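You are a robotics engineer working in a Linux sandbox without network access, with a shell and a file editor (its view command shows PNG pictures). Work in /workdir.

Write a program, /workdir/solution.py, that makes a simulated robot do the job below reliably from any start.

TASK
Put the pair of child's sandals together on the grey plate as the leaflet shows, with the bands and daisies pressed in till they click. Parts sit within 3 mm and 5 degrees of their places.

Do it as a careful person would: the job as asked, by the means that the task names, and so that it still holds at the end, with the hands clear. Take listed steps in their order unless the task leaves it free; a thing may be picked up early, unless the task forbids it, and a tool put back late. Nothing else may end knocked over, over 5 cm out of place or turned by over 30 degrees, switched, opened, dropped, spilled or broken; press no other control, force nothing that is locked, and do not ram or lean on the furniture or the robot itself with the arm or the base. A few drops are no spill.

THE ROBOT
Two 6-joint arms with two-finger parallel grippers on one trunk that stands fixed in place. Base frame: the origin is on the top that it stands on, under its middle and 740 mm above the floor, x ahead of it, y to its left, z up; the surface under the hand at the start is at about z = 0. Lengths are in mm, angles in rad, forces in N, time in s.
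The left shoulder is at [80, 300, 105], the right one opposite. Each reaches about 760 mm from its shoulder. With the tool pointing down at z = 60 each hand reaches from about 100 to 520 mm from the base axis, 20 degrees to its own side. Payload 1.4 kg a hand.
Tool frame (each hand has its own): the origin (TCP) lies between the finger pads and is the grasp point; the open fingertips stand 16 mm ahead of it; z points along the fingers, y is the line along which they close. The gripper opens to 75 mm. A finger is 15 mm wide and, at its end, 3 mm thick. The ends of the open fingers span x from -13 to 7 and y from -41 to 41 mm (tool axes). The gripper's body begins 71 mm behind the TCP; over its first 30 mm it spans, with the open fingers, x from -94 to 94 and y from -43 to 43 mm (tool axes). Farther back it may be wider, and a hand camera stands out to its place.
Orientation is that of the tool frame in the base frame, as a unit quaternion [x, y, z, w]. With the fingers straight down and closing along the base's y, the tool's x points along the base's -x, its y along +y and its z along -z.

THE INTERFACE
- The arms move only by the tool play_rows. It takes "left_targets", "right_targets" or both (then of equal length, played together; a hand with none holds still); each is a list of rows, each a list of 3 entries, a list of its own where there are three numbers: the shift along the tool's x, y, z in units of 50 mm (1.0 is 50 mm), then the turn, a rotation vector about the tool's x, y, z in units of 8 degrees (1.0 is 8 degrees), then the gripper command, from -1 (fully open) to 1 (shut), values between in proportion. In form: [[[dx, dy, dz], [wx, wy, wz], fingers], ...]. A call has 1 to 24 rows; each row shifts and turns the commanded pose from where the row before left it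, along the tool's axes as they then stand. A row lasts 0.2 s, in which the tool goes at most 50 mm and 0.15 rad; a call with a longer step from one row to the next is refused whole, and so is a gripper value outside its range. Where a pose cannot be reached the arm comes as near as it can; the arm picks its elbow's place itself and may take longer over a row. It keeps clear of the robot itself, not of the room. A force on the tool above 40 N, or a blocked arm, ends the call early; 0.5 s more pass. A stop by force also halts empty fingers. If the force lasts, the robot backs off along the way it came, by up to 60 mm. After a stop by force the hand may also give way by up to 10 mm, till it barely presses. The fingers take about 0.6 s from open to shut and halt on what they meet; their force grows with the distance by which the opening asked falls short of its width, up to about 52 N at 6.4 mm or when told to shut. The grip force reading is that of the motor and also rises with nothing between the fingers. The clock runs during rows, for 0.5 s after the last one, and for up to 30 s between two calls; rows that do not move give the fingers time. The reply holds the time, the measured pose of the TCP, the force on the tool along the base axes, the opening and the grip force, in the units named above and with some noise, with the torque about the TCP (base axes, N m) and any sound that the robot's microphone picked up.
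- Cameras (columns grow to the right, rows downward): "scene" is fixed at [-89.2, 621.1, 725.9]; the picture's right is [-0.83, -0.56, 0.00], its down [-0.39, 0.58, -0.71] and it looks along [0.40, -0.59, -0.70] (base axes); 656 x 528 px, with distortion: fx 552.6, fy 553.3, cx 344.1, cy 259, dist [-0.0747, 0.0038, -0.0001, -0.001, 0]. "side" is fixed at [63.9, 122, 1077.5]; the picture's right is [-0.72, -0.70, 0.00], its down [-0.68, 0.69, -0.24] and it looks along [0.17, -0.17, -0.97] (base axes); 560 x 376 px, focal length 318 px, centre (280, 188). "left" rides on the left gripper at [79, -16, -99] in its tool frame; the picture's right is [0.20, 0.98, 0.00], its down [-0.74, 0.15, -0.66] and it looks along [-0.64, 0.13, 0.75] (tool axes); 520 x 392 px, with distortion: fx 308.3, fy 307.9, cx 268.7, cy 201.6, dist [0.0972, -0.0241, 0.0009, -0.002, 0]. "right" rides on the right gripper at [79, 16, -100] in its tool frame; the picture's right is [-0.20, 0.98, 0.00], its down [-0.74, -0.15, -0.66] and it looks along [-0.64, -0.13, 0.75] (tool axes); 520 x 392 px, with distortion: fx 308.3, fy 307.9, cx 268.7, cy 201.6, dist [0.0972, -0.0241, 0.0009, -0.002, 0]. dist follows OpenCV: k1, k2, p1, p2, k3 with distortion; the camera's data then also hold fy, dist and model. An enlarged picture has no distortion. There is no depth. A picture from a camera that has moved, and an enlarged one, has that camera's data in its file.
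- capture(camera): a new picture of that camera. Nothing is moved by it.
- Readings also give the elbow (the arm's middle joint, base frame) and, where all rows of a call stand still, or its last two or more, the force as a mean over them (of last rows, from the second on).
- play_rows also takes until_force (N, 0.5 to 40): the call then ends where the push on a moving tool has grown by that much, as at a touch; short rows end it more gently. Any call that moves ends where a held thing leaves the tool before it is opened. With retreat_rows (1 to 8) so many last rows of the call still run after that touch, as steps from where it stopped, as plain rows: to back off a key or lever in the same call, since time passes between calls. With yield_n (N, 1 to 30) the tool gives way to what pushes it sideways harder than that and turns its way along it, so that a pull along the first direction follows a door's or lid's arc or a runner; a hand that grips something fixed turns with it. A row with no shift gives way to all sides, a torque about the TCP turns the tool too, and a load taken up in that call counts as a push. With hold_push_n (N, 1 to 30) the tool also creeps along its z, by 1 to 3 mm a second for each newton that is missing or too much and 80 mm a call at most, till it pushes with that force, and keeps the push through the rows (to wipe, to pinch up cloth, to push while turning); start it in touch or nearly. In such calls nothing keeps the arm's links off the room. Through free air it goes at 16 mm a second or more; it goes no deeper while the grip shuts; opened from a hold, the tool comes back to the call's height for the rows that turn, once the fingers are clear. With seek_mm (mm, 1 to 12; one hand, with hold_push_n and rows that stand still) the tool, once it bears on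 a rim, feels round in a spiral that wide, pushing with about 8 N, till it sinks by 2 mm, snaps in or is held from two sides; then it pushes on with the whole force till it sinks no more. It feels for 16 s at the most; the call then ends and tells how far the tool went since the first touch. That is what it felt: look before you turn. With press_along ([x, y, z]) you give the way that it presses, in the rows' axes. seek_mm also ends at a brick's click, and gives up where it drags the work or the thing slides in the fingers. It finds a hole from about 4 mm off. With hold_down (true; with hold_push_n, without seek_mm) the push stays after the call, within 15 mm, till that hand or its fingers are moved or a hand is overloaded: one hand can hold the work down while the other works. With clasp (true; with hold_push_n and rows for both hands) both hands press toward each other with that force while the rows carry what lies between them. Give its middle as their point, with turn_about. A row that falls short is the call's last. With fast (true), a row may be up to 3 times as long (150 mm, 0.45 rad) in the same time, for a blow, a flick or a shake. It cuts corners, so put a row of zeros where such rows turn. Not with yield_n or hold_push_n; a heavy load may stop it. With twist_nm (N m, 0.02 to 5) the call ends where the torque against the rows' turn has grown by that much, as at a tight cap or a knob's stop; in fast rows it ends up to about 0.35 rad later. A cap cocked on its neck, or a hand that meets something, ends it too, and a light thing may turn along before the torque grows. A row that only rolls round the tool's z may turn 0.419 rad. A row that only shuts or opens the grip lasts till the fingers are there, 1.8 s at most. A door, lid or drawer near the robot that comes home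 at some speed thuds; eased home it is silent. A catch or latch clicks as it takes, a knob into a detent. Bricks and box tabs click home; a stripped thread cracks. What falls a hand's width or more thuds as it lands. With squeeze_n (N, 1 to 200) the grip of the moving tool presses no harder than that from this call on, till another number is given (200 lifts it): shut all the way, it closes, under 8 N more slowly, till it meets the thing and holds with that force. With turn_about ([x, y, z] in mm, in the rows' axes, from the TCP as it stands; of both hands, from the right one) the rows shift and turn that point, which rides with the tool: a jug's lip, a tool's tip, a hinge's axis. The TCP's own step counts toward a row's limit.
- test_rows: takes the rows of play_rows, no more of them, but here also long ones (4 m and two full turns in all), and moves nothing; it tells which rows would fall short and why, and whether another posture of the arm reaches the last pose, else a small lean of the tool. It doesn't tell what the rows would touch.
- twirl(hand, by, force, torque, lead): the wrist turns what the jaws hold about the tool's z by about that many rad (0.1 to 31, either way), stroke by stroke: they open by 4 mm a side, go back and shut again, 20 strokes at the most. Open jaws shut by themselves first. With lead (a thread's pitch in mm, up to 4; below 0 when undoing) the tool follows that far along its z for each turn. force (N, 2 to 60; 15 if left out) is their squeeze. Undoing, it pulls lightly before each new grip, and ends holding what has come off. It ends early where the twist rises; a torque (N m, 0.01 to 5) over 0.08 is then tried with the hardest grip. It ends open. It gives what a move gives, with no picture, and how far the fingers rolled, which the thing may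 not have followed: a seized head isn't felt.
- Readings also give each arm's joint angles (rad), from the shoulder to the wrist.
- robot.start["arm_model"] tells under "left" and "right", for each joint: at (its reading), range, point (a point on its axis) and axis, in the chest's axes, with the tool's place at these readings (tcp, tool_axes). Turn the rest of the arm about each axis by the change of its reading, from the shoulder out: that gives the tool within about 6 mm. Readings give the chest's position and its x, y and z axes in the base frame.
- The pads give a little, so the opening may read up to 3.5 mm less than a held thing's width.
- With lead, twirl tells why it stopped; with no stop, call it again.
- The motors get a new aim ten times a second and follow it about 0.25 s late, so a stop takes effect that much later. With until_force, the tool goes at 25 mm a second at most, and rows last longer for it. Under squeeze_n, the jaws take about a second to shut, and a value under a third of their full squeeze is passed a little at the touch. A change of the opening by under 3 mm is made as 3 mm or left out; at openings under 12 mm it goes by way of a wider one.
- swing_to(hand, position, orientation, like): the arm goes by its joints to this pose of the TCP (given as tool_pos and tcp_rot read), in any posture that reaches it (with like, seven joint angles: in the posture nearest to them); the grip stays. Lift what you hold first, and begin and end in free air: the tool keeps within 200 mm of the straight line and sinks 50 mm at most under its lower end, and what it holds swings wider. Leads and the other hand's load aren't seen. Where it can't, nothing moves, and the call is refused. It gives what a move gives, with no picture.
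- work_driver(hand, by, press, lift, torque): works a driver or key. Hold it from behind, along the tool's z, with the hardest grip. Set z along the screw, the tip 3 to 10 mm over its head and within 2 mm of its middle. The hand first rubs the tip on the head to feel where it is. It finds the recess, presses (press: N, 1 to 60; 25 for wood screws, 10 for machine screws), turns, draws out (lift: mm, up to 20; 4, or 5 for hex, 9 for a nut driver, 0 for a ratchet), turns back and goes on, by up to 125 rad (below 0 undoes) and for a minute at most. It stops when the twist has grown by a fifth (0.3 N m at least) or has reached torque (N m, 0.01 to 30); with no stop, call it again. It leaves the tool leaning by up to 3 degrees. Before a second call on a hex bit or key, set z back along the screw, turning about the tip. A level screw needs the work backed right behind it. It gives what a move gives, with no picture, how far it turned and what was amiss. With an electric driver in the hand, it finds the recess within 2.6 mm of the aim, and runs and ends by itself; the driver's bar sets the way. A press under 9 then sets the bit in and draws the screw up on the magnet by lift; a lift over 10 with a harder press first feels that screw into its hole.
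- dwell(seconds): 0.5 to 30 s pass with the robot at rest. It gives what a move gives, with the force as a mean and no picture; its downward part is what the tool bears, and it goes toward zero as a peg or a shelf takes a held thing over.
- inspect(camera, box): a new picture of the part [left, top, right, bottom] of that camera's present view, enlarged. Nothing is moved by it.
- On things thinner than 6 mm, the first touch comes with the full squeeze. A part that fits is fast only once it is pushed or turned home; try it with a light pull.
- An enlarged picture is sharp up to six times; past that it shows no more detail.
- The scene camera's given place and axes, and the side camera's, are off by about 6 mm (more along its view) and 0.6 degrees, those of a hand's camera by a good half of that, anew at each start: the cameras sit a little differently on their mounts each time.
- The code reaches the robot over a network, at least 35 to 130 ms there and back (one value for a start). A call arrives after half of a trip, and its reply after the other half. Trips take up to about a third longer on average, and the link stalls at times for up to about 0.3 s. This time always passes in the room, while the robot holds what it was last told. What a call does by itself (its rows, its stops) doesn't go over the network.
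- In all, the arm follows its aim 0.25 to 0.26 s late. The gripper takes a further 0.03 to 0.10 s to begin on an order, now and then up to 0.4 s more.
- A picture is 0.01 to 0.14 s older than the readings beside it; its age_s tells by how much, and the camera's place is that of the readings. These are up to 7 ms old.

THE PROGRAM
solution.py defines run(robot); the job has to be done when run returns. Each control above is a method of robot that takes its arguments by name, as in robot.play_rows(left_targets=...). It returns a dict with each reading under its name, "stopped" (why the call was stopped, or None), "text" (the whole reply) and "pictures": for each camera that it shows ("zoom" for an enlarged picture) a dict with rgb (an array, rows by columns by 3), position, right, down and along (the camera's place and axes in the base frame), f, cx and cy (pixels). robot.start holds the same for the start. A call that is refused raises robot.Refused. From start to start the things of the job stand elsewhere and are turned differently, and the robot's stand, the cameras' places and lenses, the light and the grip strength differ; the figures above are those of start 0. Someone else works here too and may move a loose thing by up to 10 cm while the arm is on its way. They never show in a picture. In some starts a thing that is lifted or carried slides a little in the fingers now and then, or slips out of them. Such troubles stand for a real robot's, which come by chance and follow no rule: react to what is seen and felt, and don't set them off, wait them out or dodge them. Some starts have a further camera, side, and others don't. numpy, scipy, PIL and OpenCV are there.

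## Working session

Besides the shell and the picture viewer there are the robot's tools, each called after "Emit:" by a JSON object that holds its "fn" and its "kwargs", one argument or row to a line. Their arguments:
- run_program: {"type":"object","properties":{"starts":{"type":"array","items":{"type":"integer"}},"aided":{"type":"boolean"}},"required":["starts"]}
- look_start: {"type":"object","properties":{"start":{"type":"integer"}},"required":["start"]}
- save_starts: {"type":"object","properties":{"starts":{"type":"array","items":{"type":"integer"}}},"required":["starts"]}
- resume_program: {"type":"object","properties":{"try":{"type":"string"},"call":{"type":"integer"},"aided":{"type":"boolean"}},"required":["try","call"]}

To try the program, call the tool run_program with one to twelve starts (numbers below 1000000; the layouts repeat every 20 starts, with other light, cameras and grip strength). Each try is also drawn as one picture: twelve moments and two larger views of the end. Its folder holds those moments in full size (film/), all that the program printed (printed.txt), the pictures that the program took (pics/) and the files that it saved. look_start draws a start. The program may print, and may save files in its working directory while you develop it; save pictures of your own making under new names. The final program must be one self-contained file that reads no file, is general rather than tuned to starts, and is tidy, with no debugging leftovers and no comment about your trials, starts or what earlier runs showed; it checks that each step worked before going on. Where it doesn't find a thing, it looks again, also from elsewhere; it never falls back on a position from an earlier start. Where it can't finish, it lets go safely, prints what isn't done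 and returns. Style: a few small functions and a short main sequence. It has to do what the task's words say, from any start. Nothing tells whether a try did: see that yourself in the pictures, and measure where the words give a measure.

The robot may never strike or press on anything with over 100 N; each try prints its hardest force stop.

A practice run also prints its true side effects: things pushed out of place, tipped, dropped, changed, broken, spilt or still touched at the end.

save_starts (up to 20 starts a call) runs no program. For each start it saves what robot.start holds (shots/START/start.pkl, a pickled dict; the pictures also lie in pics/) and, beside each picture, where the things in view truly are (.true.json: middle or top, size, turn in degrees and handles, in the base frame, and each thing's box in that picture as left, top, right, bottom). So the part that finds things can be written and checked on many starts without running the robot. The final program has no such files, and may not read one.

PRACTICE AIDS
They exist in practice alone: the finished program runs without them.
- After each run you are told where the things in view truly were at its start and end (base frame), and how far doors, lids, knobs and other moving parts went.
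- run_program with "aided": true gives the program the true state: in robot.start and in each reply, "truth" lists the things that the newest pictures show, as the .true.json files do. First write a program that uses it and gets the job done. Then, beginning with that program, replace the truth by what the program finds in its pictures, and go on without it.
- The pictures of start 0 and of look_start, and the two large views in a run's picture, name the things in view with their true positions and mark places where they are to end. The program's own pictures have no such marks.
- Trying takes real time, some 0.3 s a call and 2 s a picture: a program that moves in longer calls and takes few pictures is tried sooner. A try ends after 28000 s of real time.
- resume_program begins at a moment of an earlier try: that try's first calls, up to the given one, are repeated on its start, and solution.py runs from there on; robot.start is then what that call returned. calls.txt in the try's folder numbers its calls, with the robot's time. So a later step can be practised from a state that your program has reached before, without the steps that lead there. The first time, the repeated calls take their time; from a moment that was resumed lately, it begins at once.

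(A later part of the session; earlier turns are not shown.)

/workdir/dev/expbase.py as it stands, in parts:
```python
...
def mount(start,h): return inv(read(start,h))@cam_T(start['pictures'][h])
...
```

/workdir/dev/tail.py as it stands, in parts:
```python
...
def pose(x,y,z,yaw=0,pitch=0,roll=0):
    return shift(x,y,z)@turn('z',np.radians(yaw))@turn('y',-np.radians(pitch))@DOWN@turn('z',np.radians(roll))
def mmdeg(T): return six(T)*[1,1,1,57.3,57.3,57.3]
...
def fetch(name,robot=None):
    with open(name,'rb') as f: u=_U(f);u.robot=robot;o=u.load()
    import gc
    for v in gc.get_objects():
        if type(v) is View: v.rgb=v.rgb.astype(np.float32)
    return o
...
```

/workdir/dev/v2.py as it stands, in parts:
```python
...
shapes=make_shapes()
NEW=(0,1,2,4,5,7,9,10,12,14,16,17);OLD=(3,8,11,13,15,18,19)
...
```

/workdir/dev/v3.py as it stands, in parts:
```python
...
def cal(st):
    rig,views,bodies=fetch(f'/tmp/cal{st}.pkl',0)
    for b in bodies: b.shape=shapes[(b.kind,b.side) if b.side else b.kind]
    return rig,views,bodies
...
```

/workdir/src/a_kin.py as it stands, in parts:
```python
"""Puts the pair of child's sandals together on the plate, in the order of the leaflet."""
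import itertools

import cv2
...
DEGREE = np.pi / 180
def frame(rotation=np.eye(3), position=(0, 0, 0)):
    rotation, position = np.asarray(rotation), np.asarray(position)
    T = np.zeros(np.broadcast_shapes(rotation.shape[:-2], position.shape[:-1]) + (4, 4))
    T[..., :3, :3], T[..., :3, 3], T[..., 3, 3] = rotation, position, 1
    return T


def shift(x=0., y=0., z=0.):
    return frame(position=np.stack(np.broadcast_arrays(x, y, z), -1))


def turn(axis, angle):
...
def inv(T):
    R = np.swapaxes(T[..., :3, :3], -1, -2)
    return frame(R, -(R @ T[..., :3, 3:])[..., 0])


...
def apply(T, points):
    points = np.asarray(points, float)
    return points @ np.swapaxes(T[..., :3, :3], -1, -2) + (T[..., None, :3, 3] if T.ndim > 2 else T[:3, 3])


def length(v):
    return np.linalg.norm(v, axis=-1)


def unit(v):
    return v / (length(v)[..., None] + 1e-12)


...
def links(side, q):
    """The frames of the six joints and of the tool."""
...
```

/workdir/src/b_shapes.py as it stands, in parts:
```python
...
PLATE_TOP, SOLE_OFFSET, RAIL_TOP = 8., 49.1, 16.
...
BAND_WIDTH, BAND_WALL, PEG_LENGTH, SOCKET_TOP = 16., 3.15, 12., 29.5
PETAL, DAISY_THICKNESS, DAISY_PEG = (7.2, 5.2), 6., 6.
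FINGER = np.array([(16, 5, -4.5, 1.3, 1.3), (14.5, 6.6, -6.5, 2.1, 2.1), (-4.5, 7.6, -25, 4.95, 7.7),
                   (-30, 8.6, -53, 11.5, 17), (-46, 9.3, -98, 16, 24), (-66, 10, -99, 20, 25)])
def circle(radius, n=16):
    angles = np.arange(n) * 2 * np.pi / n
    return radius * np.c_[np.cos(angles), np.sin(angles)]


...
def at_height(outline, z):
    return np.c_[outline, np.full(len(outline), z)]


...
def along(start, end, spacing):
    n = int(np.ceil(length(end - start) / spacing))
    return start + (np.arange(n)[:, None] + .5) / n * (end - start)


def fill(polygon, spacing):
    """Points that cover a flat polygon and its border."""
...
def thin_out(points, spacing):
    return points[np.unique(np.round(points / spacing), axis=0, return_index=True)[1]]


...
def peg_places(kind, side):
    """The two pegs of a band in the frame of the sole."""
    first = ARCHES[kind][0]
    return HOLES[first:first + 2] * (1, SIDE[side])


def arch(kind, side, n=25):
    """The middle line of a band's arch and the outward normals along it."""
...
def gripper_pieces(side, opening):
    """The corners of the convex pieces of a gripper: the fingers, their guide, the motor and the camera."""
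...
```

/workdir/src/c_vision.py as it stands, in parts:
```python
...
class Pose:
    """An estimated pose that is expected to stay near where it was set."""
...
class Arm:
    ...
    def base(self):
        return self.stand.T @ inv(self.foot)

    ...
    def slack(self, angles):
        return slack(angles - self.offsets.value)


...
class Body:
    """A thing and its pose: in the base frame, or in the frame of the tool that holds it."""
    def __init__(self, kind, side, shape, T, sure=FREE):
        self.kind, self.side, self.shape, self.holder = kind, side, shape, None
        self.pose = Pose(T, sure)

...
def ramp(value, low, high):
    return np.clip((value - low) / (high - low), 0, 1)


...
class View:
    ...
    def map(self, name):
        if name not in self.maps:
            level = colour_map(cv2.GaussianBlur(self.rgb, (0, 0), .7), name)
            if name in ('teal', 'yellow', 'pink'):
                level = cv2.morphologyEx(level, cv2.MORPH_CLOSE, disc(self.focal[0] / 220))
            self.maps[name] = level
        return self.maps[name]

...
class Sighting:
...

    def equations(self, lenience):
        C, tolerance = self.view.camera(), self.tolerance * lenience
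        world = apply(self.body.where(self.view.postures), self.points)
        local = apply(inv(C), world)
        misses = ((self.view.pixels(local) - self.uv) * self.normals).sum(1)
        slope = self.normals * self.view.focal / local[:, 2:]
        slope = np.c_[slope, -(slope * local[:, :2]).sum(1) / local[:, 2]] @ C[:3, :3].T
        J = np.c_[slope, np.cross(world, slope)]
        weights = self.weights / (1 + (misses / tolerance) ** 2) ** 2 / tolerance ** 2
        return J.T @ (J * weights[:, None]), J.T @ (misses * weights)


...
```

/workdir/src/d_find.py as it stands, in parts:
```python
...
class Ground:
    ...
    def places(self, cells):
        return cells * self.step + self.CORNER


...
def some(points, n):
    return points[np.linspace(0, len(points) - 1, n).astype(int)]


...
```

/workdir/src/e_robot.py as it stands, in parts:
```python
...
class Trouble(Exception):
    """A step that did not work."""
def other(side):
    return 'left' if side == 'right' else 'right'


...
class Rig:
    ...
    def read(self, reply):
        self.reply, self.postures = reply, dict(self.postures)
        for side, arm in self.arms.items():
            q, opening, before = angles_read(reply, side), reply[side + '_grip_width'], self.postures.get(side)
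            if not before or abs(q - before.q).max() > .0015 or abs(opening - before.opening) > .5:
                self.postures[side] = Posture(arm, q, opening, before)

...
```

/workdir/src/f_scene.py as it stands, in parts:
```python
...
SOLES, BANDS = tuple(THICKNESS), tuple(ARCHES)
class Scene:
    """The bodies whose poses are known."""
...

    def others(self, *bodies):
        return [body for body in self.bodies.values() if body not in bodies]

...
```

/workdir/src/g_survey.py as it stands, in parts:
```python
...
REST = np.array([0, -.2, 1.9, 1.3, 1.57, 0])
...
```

```bash
cd /workdir; python - <<'E'
p='/workdir/src/a_kin.py';s=open(p).read()
s=s.replace("import itertools\n","import functools\nimport itertools\n")
open(p,'w').write(s)
p='/workdir/src/c_vision.py';s=open(p).read()
s=s.replace('''        return J.T @ (J * weights[:, None]), J.T @ (misses * weights)
''','''        swell = weights * (self.weights == 1)
        pull = J.T @ swell / (swell.sum() + (2 / self.tolerance) ** 2)
        return J.T @ (J * weights[:, None]) - np.outer(pull, J.T @ swell), J.T @ (misses * weights) - pull * (misses @ swell)
''').replace('''    def equations(self, lenience):
''','''    def equations(self, lenience):
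        """The normal equations for a twist of the body; a blur that swells its outline evenly is let pass."""
''')
s=s.replace("self.kind, self.side, self.shape, self.holder = kind, side, shape, None\n        self.pose = Pose(T, sure)","self.kind, self.side, self.shape, self.pose = kind, side, shape, Pose(T, sure)\n        self.holder = self.grasp = None")
open(p,'w').write(s)
E
cat > src/h_room.py <<'E'


# ---------------------------------------------------------------- keeping clear

FINE, COARSE, LIMB = 1, 5, 42
LIMBS = ((1, [(0, 0, 140), (0, 0, 200), (0, 0, 264)]), (2, [(60, 0, 55), (120, 0, 60), (180, 0, 60), (245, 0, 60)]),
         (3, [(40, 0, 30), (74, 0, 10), (74, 0, 55)]))
SWEEP = (560, 560, 480, 330, 260, 170)


@functools.cache
def gripper_skin(side, opening):
    """Points on a gripper: close together on the fingertips, wide apart on the rest."""
    def skin(pieces, spacing):
        faces = [piece[corners] for piece in pieces for corners in ConvexHull(piece).simplices]
        return thin_out(np.vstack([fill(face, spacing) for face in faces]), spacing)

    pieces = gripper_pieces(side, opening)
    tips, rest = skin([pieces[0], pieces[3]], 2.5), skin(pieces[1:3] + pieces[4:], 8)
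    return np.vstack([tips, rest[rest[:, 2] > -14]]), rest[rest[:, 2] <= -14]


def gripper_balls(side, T, opening):
    return list(zip([apply(T, points) for points in gripper_skin(side, int(opening + .9))], (FINE, COARSE)))


def arm_balls(arm, angles, opening, load=None):
    """An arm and what it holds as groups of balls: their centres and their radius."""
    frames = [arm.base() @ T for T in links(arm.side, angles)]
    limbs = np.concatenate([apply(frames[k], centres) for k, centres in LIMBS], -2)
    carried = [(apply(frames[-1] @ load.pose.T, some(load.shape.cloud, 400)), COARSE)] if load else []
    return gripper_balls(arm.side, frames[-1], opening) + [(limbs, LIMB)] + carried


def folded(side, angles):
    """Whether the hand's camera comes too near its own forearm."""
    frames = links(side, angles)
    return length(apply(frames[2], LIMBS[1][1]) - apply(frames[-1], [(88, -16 * SIDE[side], -110)])).min(-1) < 75


class Balls:
    """Groups of balls that stand still."""

    def __init__(self, groups):
        self.trees = [(cKDTree(centres), radius) for centres, radius in groups]

    def hits(self, points, radius):
        hit = np.zeros(points.shape[:-1], bool)
        for tree, own in self.trees:
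            reach = radius + own + 2
            near = ((points > tree.mins - reach) & (points < tree.maxes + reach)).all(-1)
            hit[near] |= tree.query(points[near], distance_upper_bound=reach)[0] < reach
        return hit


class Relief:
    """How high things stand over the table, for each square mm."""
    CORNER, SIZE = np.array([-250, -850]), np.array([1100, 1700])

    def __init__(self, bodies):
        clouds = [apply(body.pose.T, body.shape.cloud) for body in bodies if not body.holder]
        wall = along(np.array([165, -900, 700]), np.array([165, 900, 700]), 1)
        clouds += [apply(body.pose.T, wall) for body in bodies if body.kind == 'leaflet']
        clouds += [at_height(circle(55, 200) + (x, y), top) for x, y, top in ((0, 0, 900), (60, 300, 140), (60, -300, 140))]
        points, heights = np.vstack(clouds), np.zeros(self.SIZE, np.float32)
        np.maximum.at(heights, self.cells(points), points[:, 2])
        self.widened = {0: cv2.morphologyEx(heights, cv2.MORPH_CLOSE, np.ones((6, 6), np.uint8)[1:, 1:])}

    def cells(self, points):
        return tuple(np.clip(points[..., k] - self.CORNER[k], 0, self.SIZE[k] - 1).astype(int) for k in (0, 1))

    def under(self, points, radius):
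        if radius not in self.widened:
            self.widened[radius] = cv2.dilate(self.widened[0], np.ones((2 * radius + 1,) * 2, np.uint8))
        return self.widened[radius][self.cells(points)]

    def hits(self, points, radius):
        return points[..., 2] < self.under(points, radius) + radius - FINE


def clear_of(obstacles, groups, extra=0):
    """For each of many postures, whether its balls touch none of the obstacles."""
    clear = np.ones(len(groups[0][0]), bool)
    for obstacle, (centres, radius) in itertools.product(obstacles, groups):
        clear[clear] = ~obstacle.hits(centres[clear], radius + extra).any(-1)
    return clear


def free_way(arm, start, end, obstacles, opening, load):
    """Joint angles that lead from start to end with room to spare, or None."""
    def raised(angles, by):
        return angles + by * np.array([0, -1, .5, 0, 0, 0])

    def passable(corners):
        steps = np.vstack([np.linspace(a, b, int(length((b - a) * SWEEP) / 12) + 2) for a, b in zip(corners, corners[1:])])
        gone, left = length((steps - start) * SWEEP), length((steps - end) * SWEEP)
        roomy = np.minimum(gone, left) > 50
        return not folded(arm.side, steps[roomy]).any() and all(
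            clear_of(obstacles, arm_balls(arm, part, opening, load), extra).all()
            for part, extra in ((steps[~roomy & (gone > 15)], 0), (steps[roomy][::4], 9), (steps[roomy], 9)) if len(part))

    rises = [[raised(start, a), raised(end, b)] for a, b in itertools.product((0, .2, .45), repeat=2)]
    middles = [REST] + list(raised((start + end) / 2, .3) + np.random.default_rng(0).normal(0, .4, (40, 6)))
    for detour in rises + [[raised(start, by), middle, raised(end, by)] for middle in middles for by in (.1, .35)]:
        detour = [angles for angles in detour if min(length(angles - start), length(angles - end)) > 0]
        if all(arm.slack(angles) > .03 for angles in detour) and passable([start, *detour, end]):
            return [*detour, end]
    return None


def vantage(arm, now, points, obstacles, distances, other_eyes=()):
    """Free joint angles, the best first, from which a hand's camera sees the points, unlike the other eyes."""
    random, n, middle = np.random.default_rng(0), 4000, points.mean(0)
    distance, tilt = random.uniform(*distances, n), np.arccos(random.uniform(.3, 1, n))
    cameras = (shift(*middle) @ turn('z', random.uniform(0, 2 * np.pi, n)) @ turn('y', np.pi - tilt)
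               @ turn('z', random.uniform(0, 2 * np.pi, n)) @ shift(z=-distance) @ turn('x', random.uniform(-.35, 0, n)))
    angles = arm.angles(cameras @ inv(arm.mount.T))
    keep = np.flatnonzero((arm.slack(angles) > .08) & ~folded(arm.side, angles))[:350]
    cameras, angles, eyes = cameras[keep], angles[keep], cameras[keep, :3, 3]
    u, v, depth = np.moveaxis(apply(inv(cameras), points), -1, 0)
    seen = (abs(u) < .75 * depth) & (v > -.58 * depth) & (v < .25 * depth) & ((v < -.12 * depth) | (abs(u) < .2 * depth))
    lines = points[:, None] + unit(eyes[:, None] - points)[:, :, None] * np.arange(12, 170, 6.)[:, None]
    for obstacle in obstacles:
        seen &= ~obstacle.hits(lines, 0).any(-1)
    alike = sum(ramp(unit(eyes - middle) @ unit(eye - middle), .4, 1) for eye in other_eyes)
    cost = 3 * (1 - seen.mean(1)) + 1.5 * alike + length(eyes - middle) / 300 + .05 * length(angles - now)
    for i in np.argsort(cost):
        if seen[i].mean() > .3 and clear_of(obstacles, arm_balls(arm, angles[i:i + 1], 75), 22)[0]:
            yield angles[i]
E
cat > src/i_plan.py <<'E'


# ---------------------------------------------------------------- choosing how to hold a part

TIP, STAND_OFF = 16, 35
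SYMMETRY = {'daisy': 6, **dict.fromkeys(BANDS, 2), **dict.fromkeys(SOLES, 1)}
ENTRY = {'tread': 8, 'cork': 18, 'footbed': 4, 'daisy': DAISY_PEG, **dict.fromkeys(BANDS, PEG_LENGTH)}
UP = np.array([0, 0, 1.])


def grips(kind, side):
    """Where fingers may close on a part: place, closing axis, approach, depth in the hand, width, cost, fit for pressing."""
    if kind in SOLES:
        closing, lowest = (-.1 * SIDE[side], 1, 0), {'tread': .7, 'cork': 3, 'footbed': -1}[kind]
        for x, rise in itertools.product((-34, -46), (0, 1.5, 3)):
            yield (x, SIDE[side] * (6.6 + .1 * x), lowest + rise), closing, -UP, TIP, 55.7, .4 * rise - .005 * x, True
    elif kind == 'daisy':
        for k, depth in itertools.product(range(6), (11, 13)):
            closing = turn('z', k * np.pi / 6)[:3, 0]
            yield UP * DAISY_THICKNESS / 2, closing, -UP, depth, 22.9 + 1.9 * (k % 2), k % 2 + .15 * (depth - 11), True
    else:
        line, normals = arch(kind, side, 13)
        across = np.cross((line[-1] - line[0]), UP)
        for place, normal in zip(line[1:-1], normals[1:-1]):
            for depth in (7, 11):
                yield place, across, -normal, depth, BAND_WIDTH, .06 * depth + .03 * abs(place[1]), abs(place[1]) < 12
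            for depth in (10, 13):
                yield place, normal, (1, 0, 0), depth, BAND_WALL, .5 + .2 * (depth - 10), False


def in_the_way(points, width, opening):
    """Whether points, given in the tool's frame, lie where the fingers come in or close."""
    x, y, z = np.moveaxis(points, -1, 0)
    front, back, thick = [np.interp(z, FINGER[::-1, 0], FINGER[::-1, k]) for k in (1, 2, 4)]
    beside = (abs(y) > width / 2 + 1.8) & (abs(y) < opening / 2 + thick + 2.5)
    return ((beside & (z < TIP + 1.5) & (x < front + 1.5) & (x > back - 1.5)) | (z < -55)).any(-1)


class Grasps:
    """All ways to hold a part: the tool's poses in the part's frame, with the opening to come with."""

    def __init__(self, body):
        leans = np.arange(-24, 25, 8) if body.kind in SOLES else np.arange(-180, 180, 15)
        turns = (turn('y', leans * DEGREE)[:, None] @ turn('z', np.array([0, np.pi]))).reshape(-1, 4, 4)
        found = []
        for place, closing, approach, depth, width, cost, presses in grips(body.kind, body.side):
            y = unit(np.array(closing, float))
            x = unit(np.cross(y, approach))
            poses = frame(np.c_[x, y, np.cross(x, y)], place) @ turns @ shift(z=-depth)
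            opening = min(width + 15, 75)
            if body.kind in BANDS:
                poses = poses[~in_the_way(apply(inv(poses), some(body.shape.cloud, 500)), width, opening)]
            found += [(T, width, opening, cost, presses, place) for T in poses]
        self.poses, self.widths, self.openings, self.costs, self.presses, self.places = map(np.array, zip(*found))


def difficulty(arm, relief, poses, openings, rise, steepest):
    """What speaks against tool poses, from which the tool also has to draw back and to rise; infinite if much."""
    ways = [arm.angles(T) for T in (poses, poses @ shift(z=-STAND_OFF), shift(z=rise) @ poses)]
    spare, tilt = np.min([arm.slack(angles) for angles in ways], 0), np.arccos(np.clip(-poses[:, 2, 2], -1, 1))
    costs = np.full(len(poses), np.inf)
    for opening in np.unique(openings):
        i = np.flatnonzero((spare > .04) & (tilt < steepest * DEGREE) & (openings == opening) & ~folded(arm.side, ways[0]))
        for angles in ways[:2]:
            i = i[clear_of([relief], arm_balls(arm, angles[i], opening))]
        tips = gripper_balls(arm.side, poses[i], opening)[0][0]
        narrow = sum((tips[..., 2] < relief.under(tips, radius)).any(-1) for radius in (3, 5))
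        costs[i] = (tilt[i] / (.7 * steepest * DEGREE)) ** 2 + .04 / spare[i] + .5 * narrow
    return costs


class Planner:
    """Finds the grasps by which one part gets from where it is into its place."""

    def __init__(self, rig, body, goal, relief):
        self.arms, self.body, self.relief, self.grasps = rig.arms, body, relief, Grasps(body)
        self.goals = goal @ turn('z', np.arange(SYMMETRY[body.kind]) * 2 * np.pi / SYMMETRY[body.kind])
        usable = np.flatnonzero(self.grasps.presses)
        self.fitting = {side: np.full(len(self.grasps.poses), np.inf) for side in SIDE}
        for side in SIDE:
            self.fitting[side][usable] = self.fit_costs(side, self.grasps.poses[usable], usable).min(0)

    def fit_costs(self, side, poses, i):
        """For each of the part's equal places, what speaks against setting it in with these grasps."""
        openings, rise = self.grasps.openings[i] - 5, ENTRY[self.body.kind] + 25
        return np.array([difficulty(self.arms[side], self.relief, shift(z=2) @ goal @ poses, openings, rise, 50)
                         for goal in self.goals]) + self.grasps.costs[i]

    def pick_costs(self, side, T):
        return difficulty(self.arms[side], self.relief, T @ self.grasps.poses, self.grasps.openings, 30, 85) + self.grasps.costs

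    def nearest_goal(self, side, held, i):
        """Which of the equal places suits a part that is held so, or None."""
        costs = self.fit_costs(side, held[None], [i])[:, 0]
        return int(costs.argmin()) if self.grasps.presses[i] and np.isfinite(costs.min()) else None

    def meeting(self, giver, held, i, j):
        """A pose of the part in free air at which the other hand can take it with grasp j, or None."""
        random, n = np.random.default_rng(0), 2500
        poses = frame(Rotation.random(n, random_state=0).as_matrix(), random.uniform((220, -100, 120), (400, 100, 230), (n, 3)))
        giving, taking = self.arms[giver], self.arms[other(giver)]
        ways = [(arm, arm.angles(poses @ G @ shift(z=-back)), self.grasps.openings[k])
                for arm, G, k in ((giving, held, i), (taking, self.grasps.poses[j], j)) for back in (0, STAND_OFF + 10)]
        spare = np.min([arm.slack(angles) for arm, angles, _ in ways], 0)
        for k in np.argsort(poses[:, 2, 3] / 600 - np.minimum(spare, .35))[:12]:
            balls = [arm_balls(arm, angles[k:k + 1], opening) for arm, angles, opening in ways]
            if (spare[k] > .1 and not any(folded(arm.side, angles[k]) for arm, angles, _ in ways)
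                    and all(clear_of([self.relief], groups, 12)[0] for groups in balls)
                    and clear_of([Balls((centres[0], radius) for centres, radius in balls[0])], balls[2])[0]):
                return poses[k]
        return None

    def takeovers(self, giver, held, i, costs, tries):
        """The grasps of the other hand, the cheapest first, that leave room for the giving one, each with a meeting."""
        grasps, giving = self.grasps, Balls(gripper_balls(giver, held, self.grasps.openings[i]))
        facing = grasps.poses[:, :3, 2] @ held[:3, 2]
        apart = (facing < .5) & ((length(grasps.places - grasps.places[i]) > 16) | (self.body.kind == 'daisy'))
        order = np.flatnonzero(apart & np.isfinite(costs))
        for j in order[np.argsort(costs[order])][:tries]:
            if clear_of([giving], gripper_balls(other(giver), grasps.poses[j:j + 1], grasps.openings[j]), 1)[0]:
                meeting = self.meeting(giver, held, i, j)
                if meeting is not None:
                    yield j, meeting

    def handover(self, giver, held, i, twice=True):
        """The other hand's grasp and the meeting, on the way to a grasp that sets the part in; or None."""
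        taker = other(giver)
        for step in self.takeovers(giver, held, i, self.fitting[taker], 40):
            return step
        away = np.random.default_rng(0).random(len(self.grasps.costs)) + self.grasps.presses * (self.body.kind in BANDS)
        for j, meeting in itertools.islice(self.takeovers(giver, held, i, away, 200 * twice), 12):
            if self.handover(taker, self.grasps.poses[j], j, False):
                return j, meeting
        return None

    def pick(self, shunned=()):
        """The hand and the grasp to pick the part up with."""
        costs = {side: self.pick_costs(side, self.body.pose.T) for side in SIDE}
        for side, i in shunned:
            costs[side] += 2 * (length(self.grasps.poses[:, :3, 3] - self.grasps.poses[i, :3, 3]) < 6)
        picks = sorted((cost + min(self.fitting[side][i], 4 + 4 * (self.body.kind in SOLES)), side, i)
                       for side in SIDE for i, cost in enumerate(costs[side]) if np.isfinite(cost))
        for twice, (_, side, i) in itertools.product((False, True), picks[:80]):
            if (np.isfinite(self.fitting[side][i]) or self.body.kind in SOLES
                    or self.handover(side, self.grasps.poses[i], i, twice)):
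                return side, i
        raise Trouble('no grasp reaches it')

    def resting_place(self, side, held, i, lying):
        """A level pose on an even spot at which to put the part down, if possible so that it can then be set in."""
        random, n = np.random.default_rng(0), 6000
        poses = shift(*random.uniform((150, -330), (430, 330), (n, 2)).T) @ turn('z', random.uniform(0, 2 * np.pi, n)) @ lying
        points = apply(poses, some(self.body.shape.cloud, 150))
        ground = self.relief.under(points, 5)
        poses[:, 2, 3] += (ground - points[..., 2]).max(1)
        uneven = ground.max(1) - ground.mean(1) + 2 * np.maximum(ground.max(1) - 17, 0)
        order = np.argsort(uneven + 99 * (self.arms[side].slack(self.arms[side].angles(poses @ held)) < .06))[:400]
        costs = difficulty(self.arms[side], self.relief, shift(z=2) @ poses[order] @ held, self.grasps.openings[[i] * 400], 40, 85)
        poses = poses[order[np.isfinite(costs)]]
        for T in poses[:150]:
            if any(np.isfinite(self.pick_costs(hand, shift(z=1) @ T) + self.fitting[hand]).any() for hand in SIDE):
                return T
        if not len(poses):
            raise Trouble('there is no room to put it down')
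        return poses[0]
E
python - <<'E'
p='/workdir/src/f_scene.py';s=open(p).read()
s=s.replace('''    def others(self, *bodies):''','''    def add(self, kind, side, T):
        self.bodies[kind, side] = Body(kind, side, self.shapes[(kind, side) if side else kind], T)
        return self.bodies[kind, side]

    def others(self, *bodies):''')
open(p,'w').write(s)
E
cd dev; cat > v7.py <<'E'
from v3 import *
PL={'tread':0,'cork':7,'footbed':21}
def scene_of(st):
    rig,views,bodies=cal(st);B=fetch(f'/tmp/sc{st}.pkl');sc=Scene(shapes,B.values())
    for k,b in sc.bodies.items(): b.shape=shapes[k if k[1] else k[0]];b.grasp=None
    for s in SIDE: sc.add('board',s,sc.bodies['cork',s].pose.T)
    return rig,sc,views
def goal_of(sc,kind,side):
    T=sc.bodies['plate',None].pose.T@shift(y=SIDE[side]*SOLE_OFFSET)
    if kind in PL: return T@shift(z=PL[kind])
    T=T@shift(*peg_places('toe' if kind=='daisy' else kind,side).mean(0),26)
    return T@shift(z=SOCKET_TOP) if kind=='daisy' else T
if __name__=='__main__':
  for st in [int(a) for a in sys.argv[1:]] or NEW+OLD:
    rig,sc,views=scene_of(st);out=[];t0=time.time()
    for kind in SOLES+BANDS+('daisy',):
        for side in SIDE:
            b=sc.bodies[kind,side];goal=goal_of(sc,kind,side)
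            P=Planner(rig,b,goal,Relief(sc.others(b)))
            try:
                h,i=P.pick();G=P.grasps.poses[i];tilt=lambda T:round(np.degrees(np.arccos(-T[2,2])))
                o=f'{kind[:2]}{h[0].upper()}{"P" if P.grasps.widths[i]<5 else ""}{tilt(b.pose.T@G)}'
                for _ in range(3):
                    k=P.nearest_goal(h,G,i)
                    if k is not None: o+=f'>{tilt(P.goals[k]@G)}';break
                    if kind in SOLES:
                        T=P.resting_place(h,G,i,np.eye(4));b.pose.T=T;o+=' down%s '%mmdeg(T)[[0,1,2,5]].round().astype(int).tolist();h,i=P.pick();G=P.grasps.poses[i];o+=h[0].upper()
                    else:
                        i,M=P.handover(h,G,i);G=P.grasps.poses[i];h=other(h);o+='*'
            except Trouble as e: o=kind+' '+str(e).upper()
            out.append(o);b.pose.T=goal
    print(st,round(time.time()-t0),' '.join(out),flush=True)
E
time python v7.py 0
```

```text
0 2 trL3>0 trR0>0 coL0>0 coR0>0 foL0>0 foR0>0 inLP15**>15 inRP25**>0 miL15>15 miR1>0 toe NO GRASP REACHES IT toRP23**>0 daL16>15 daR3>0
real	0m3.688s
user	0m3.519s
sys	0m0.221s
```

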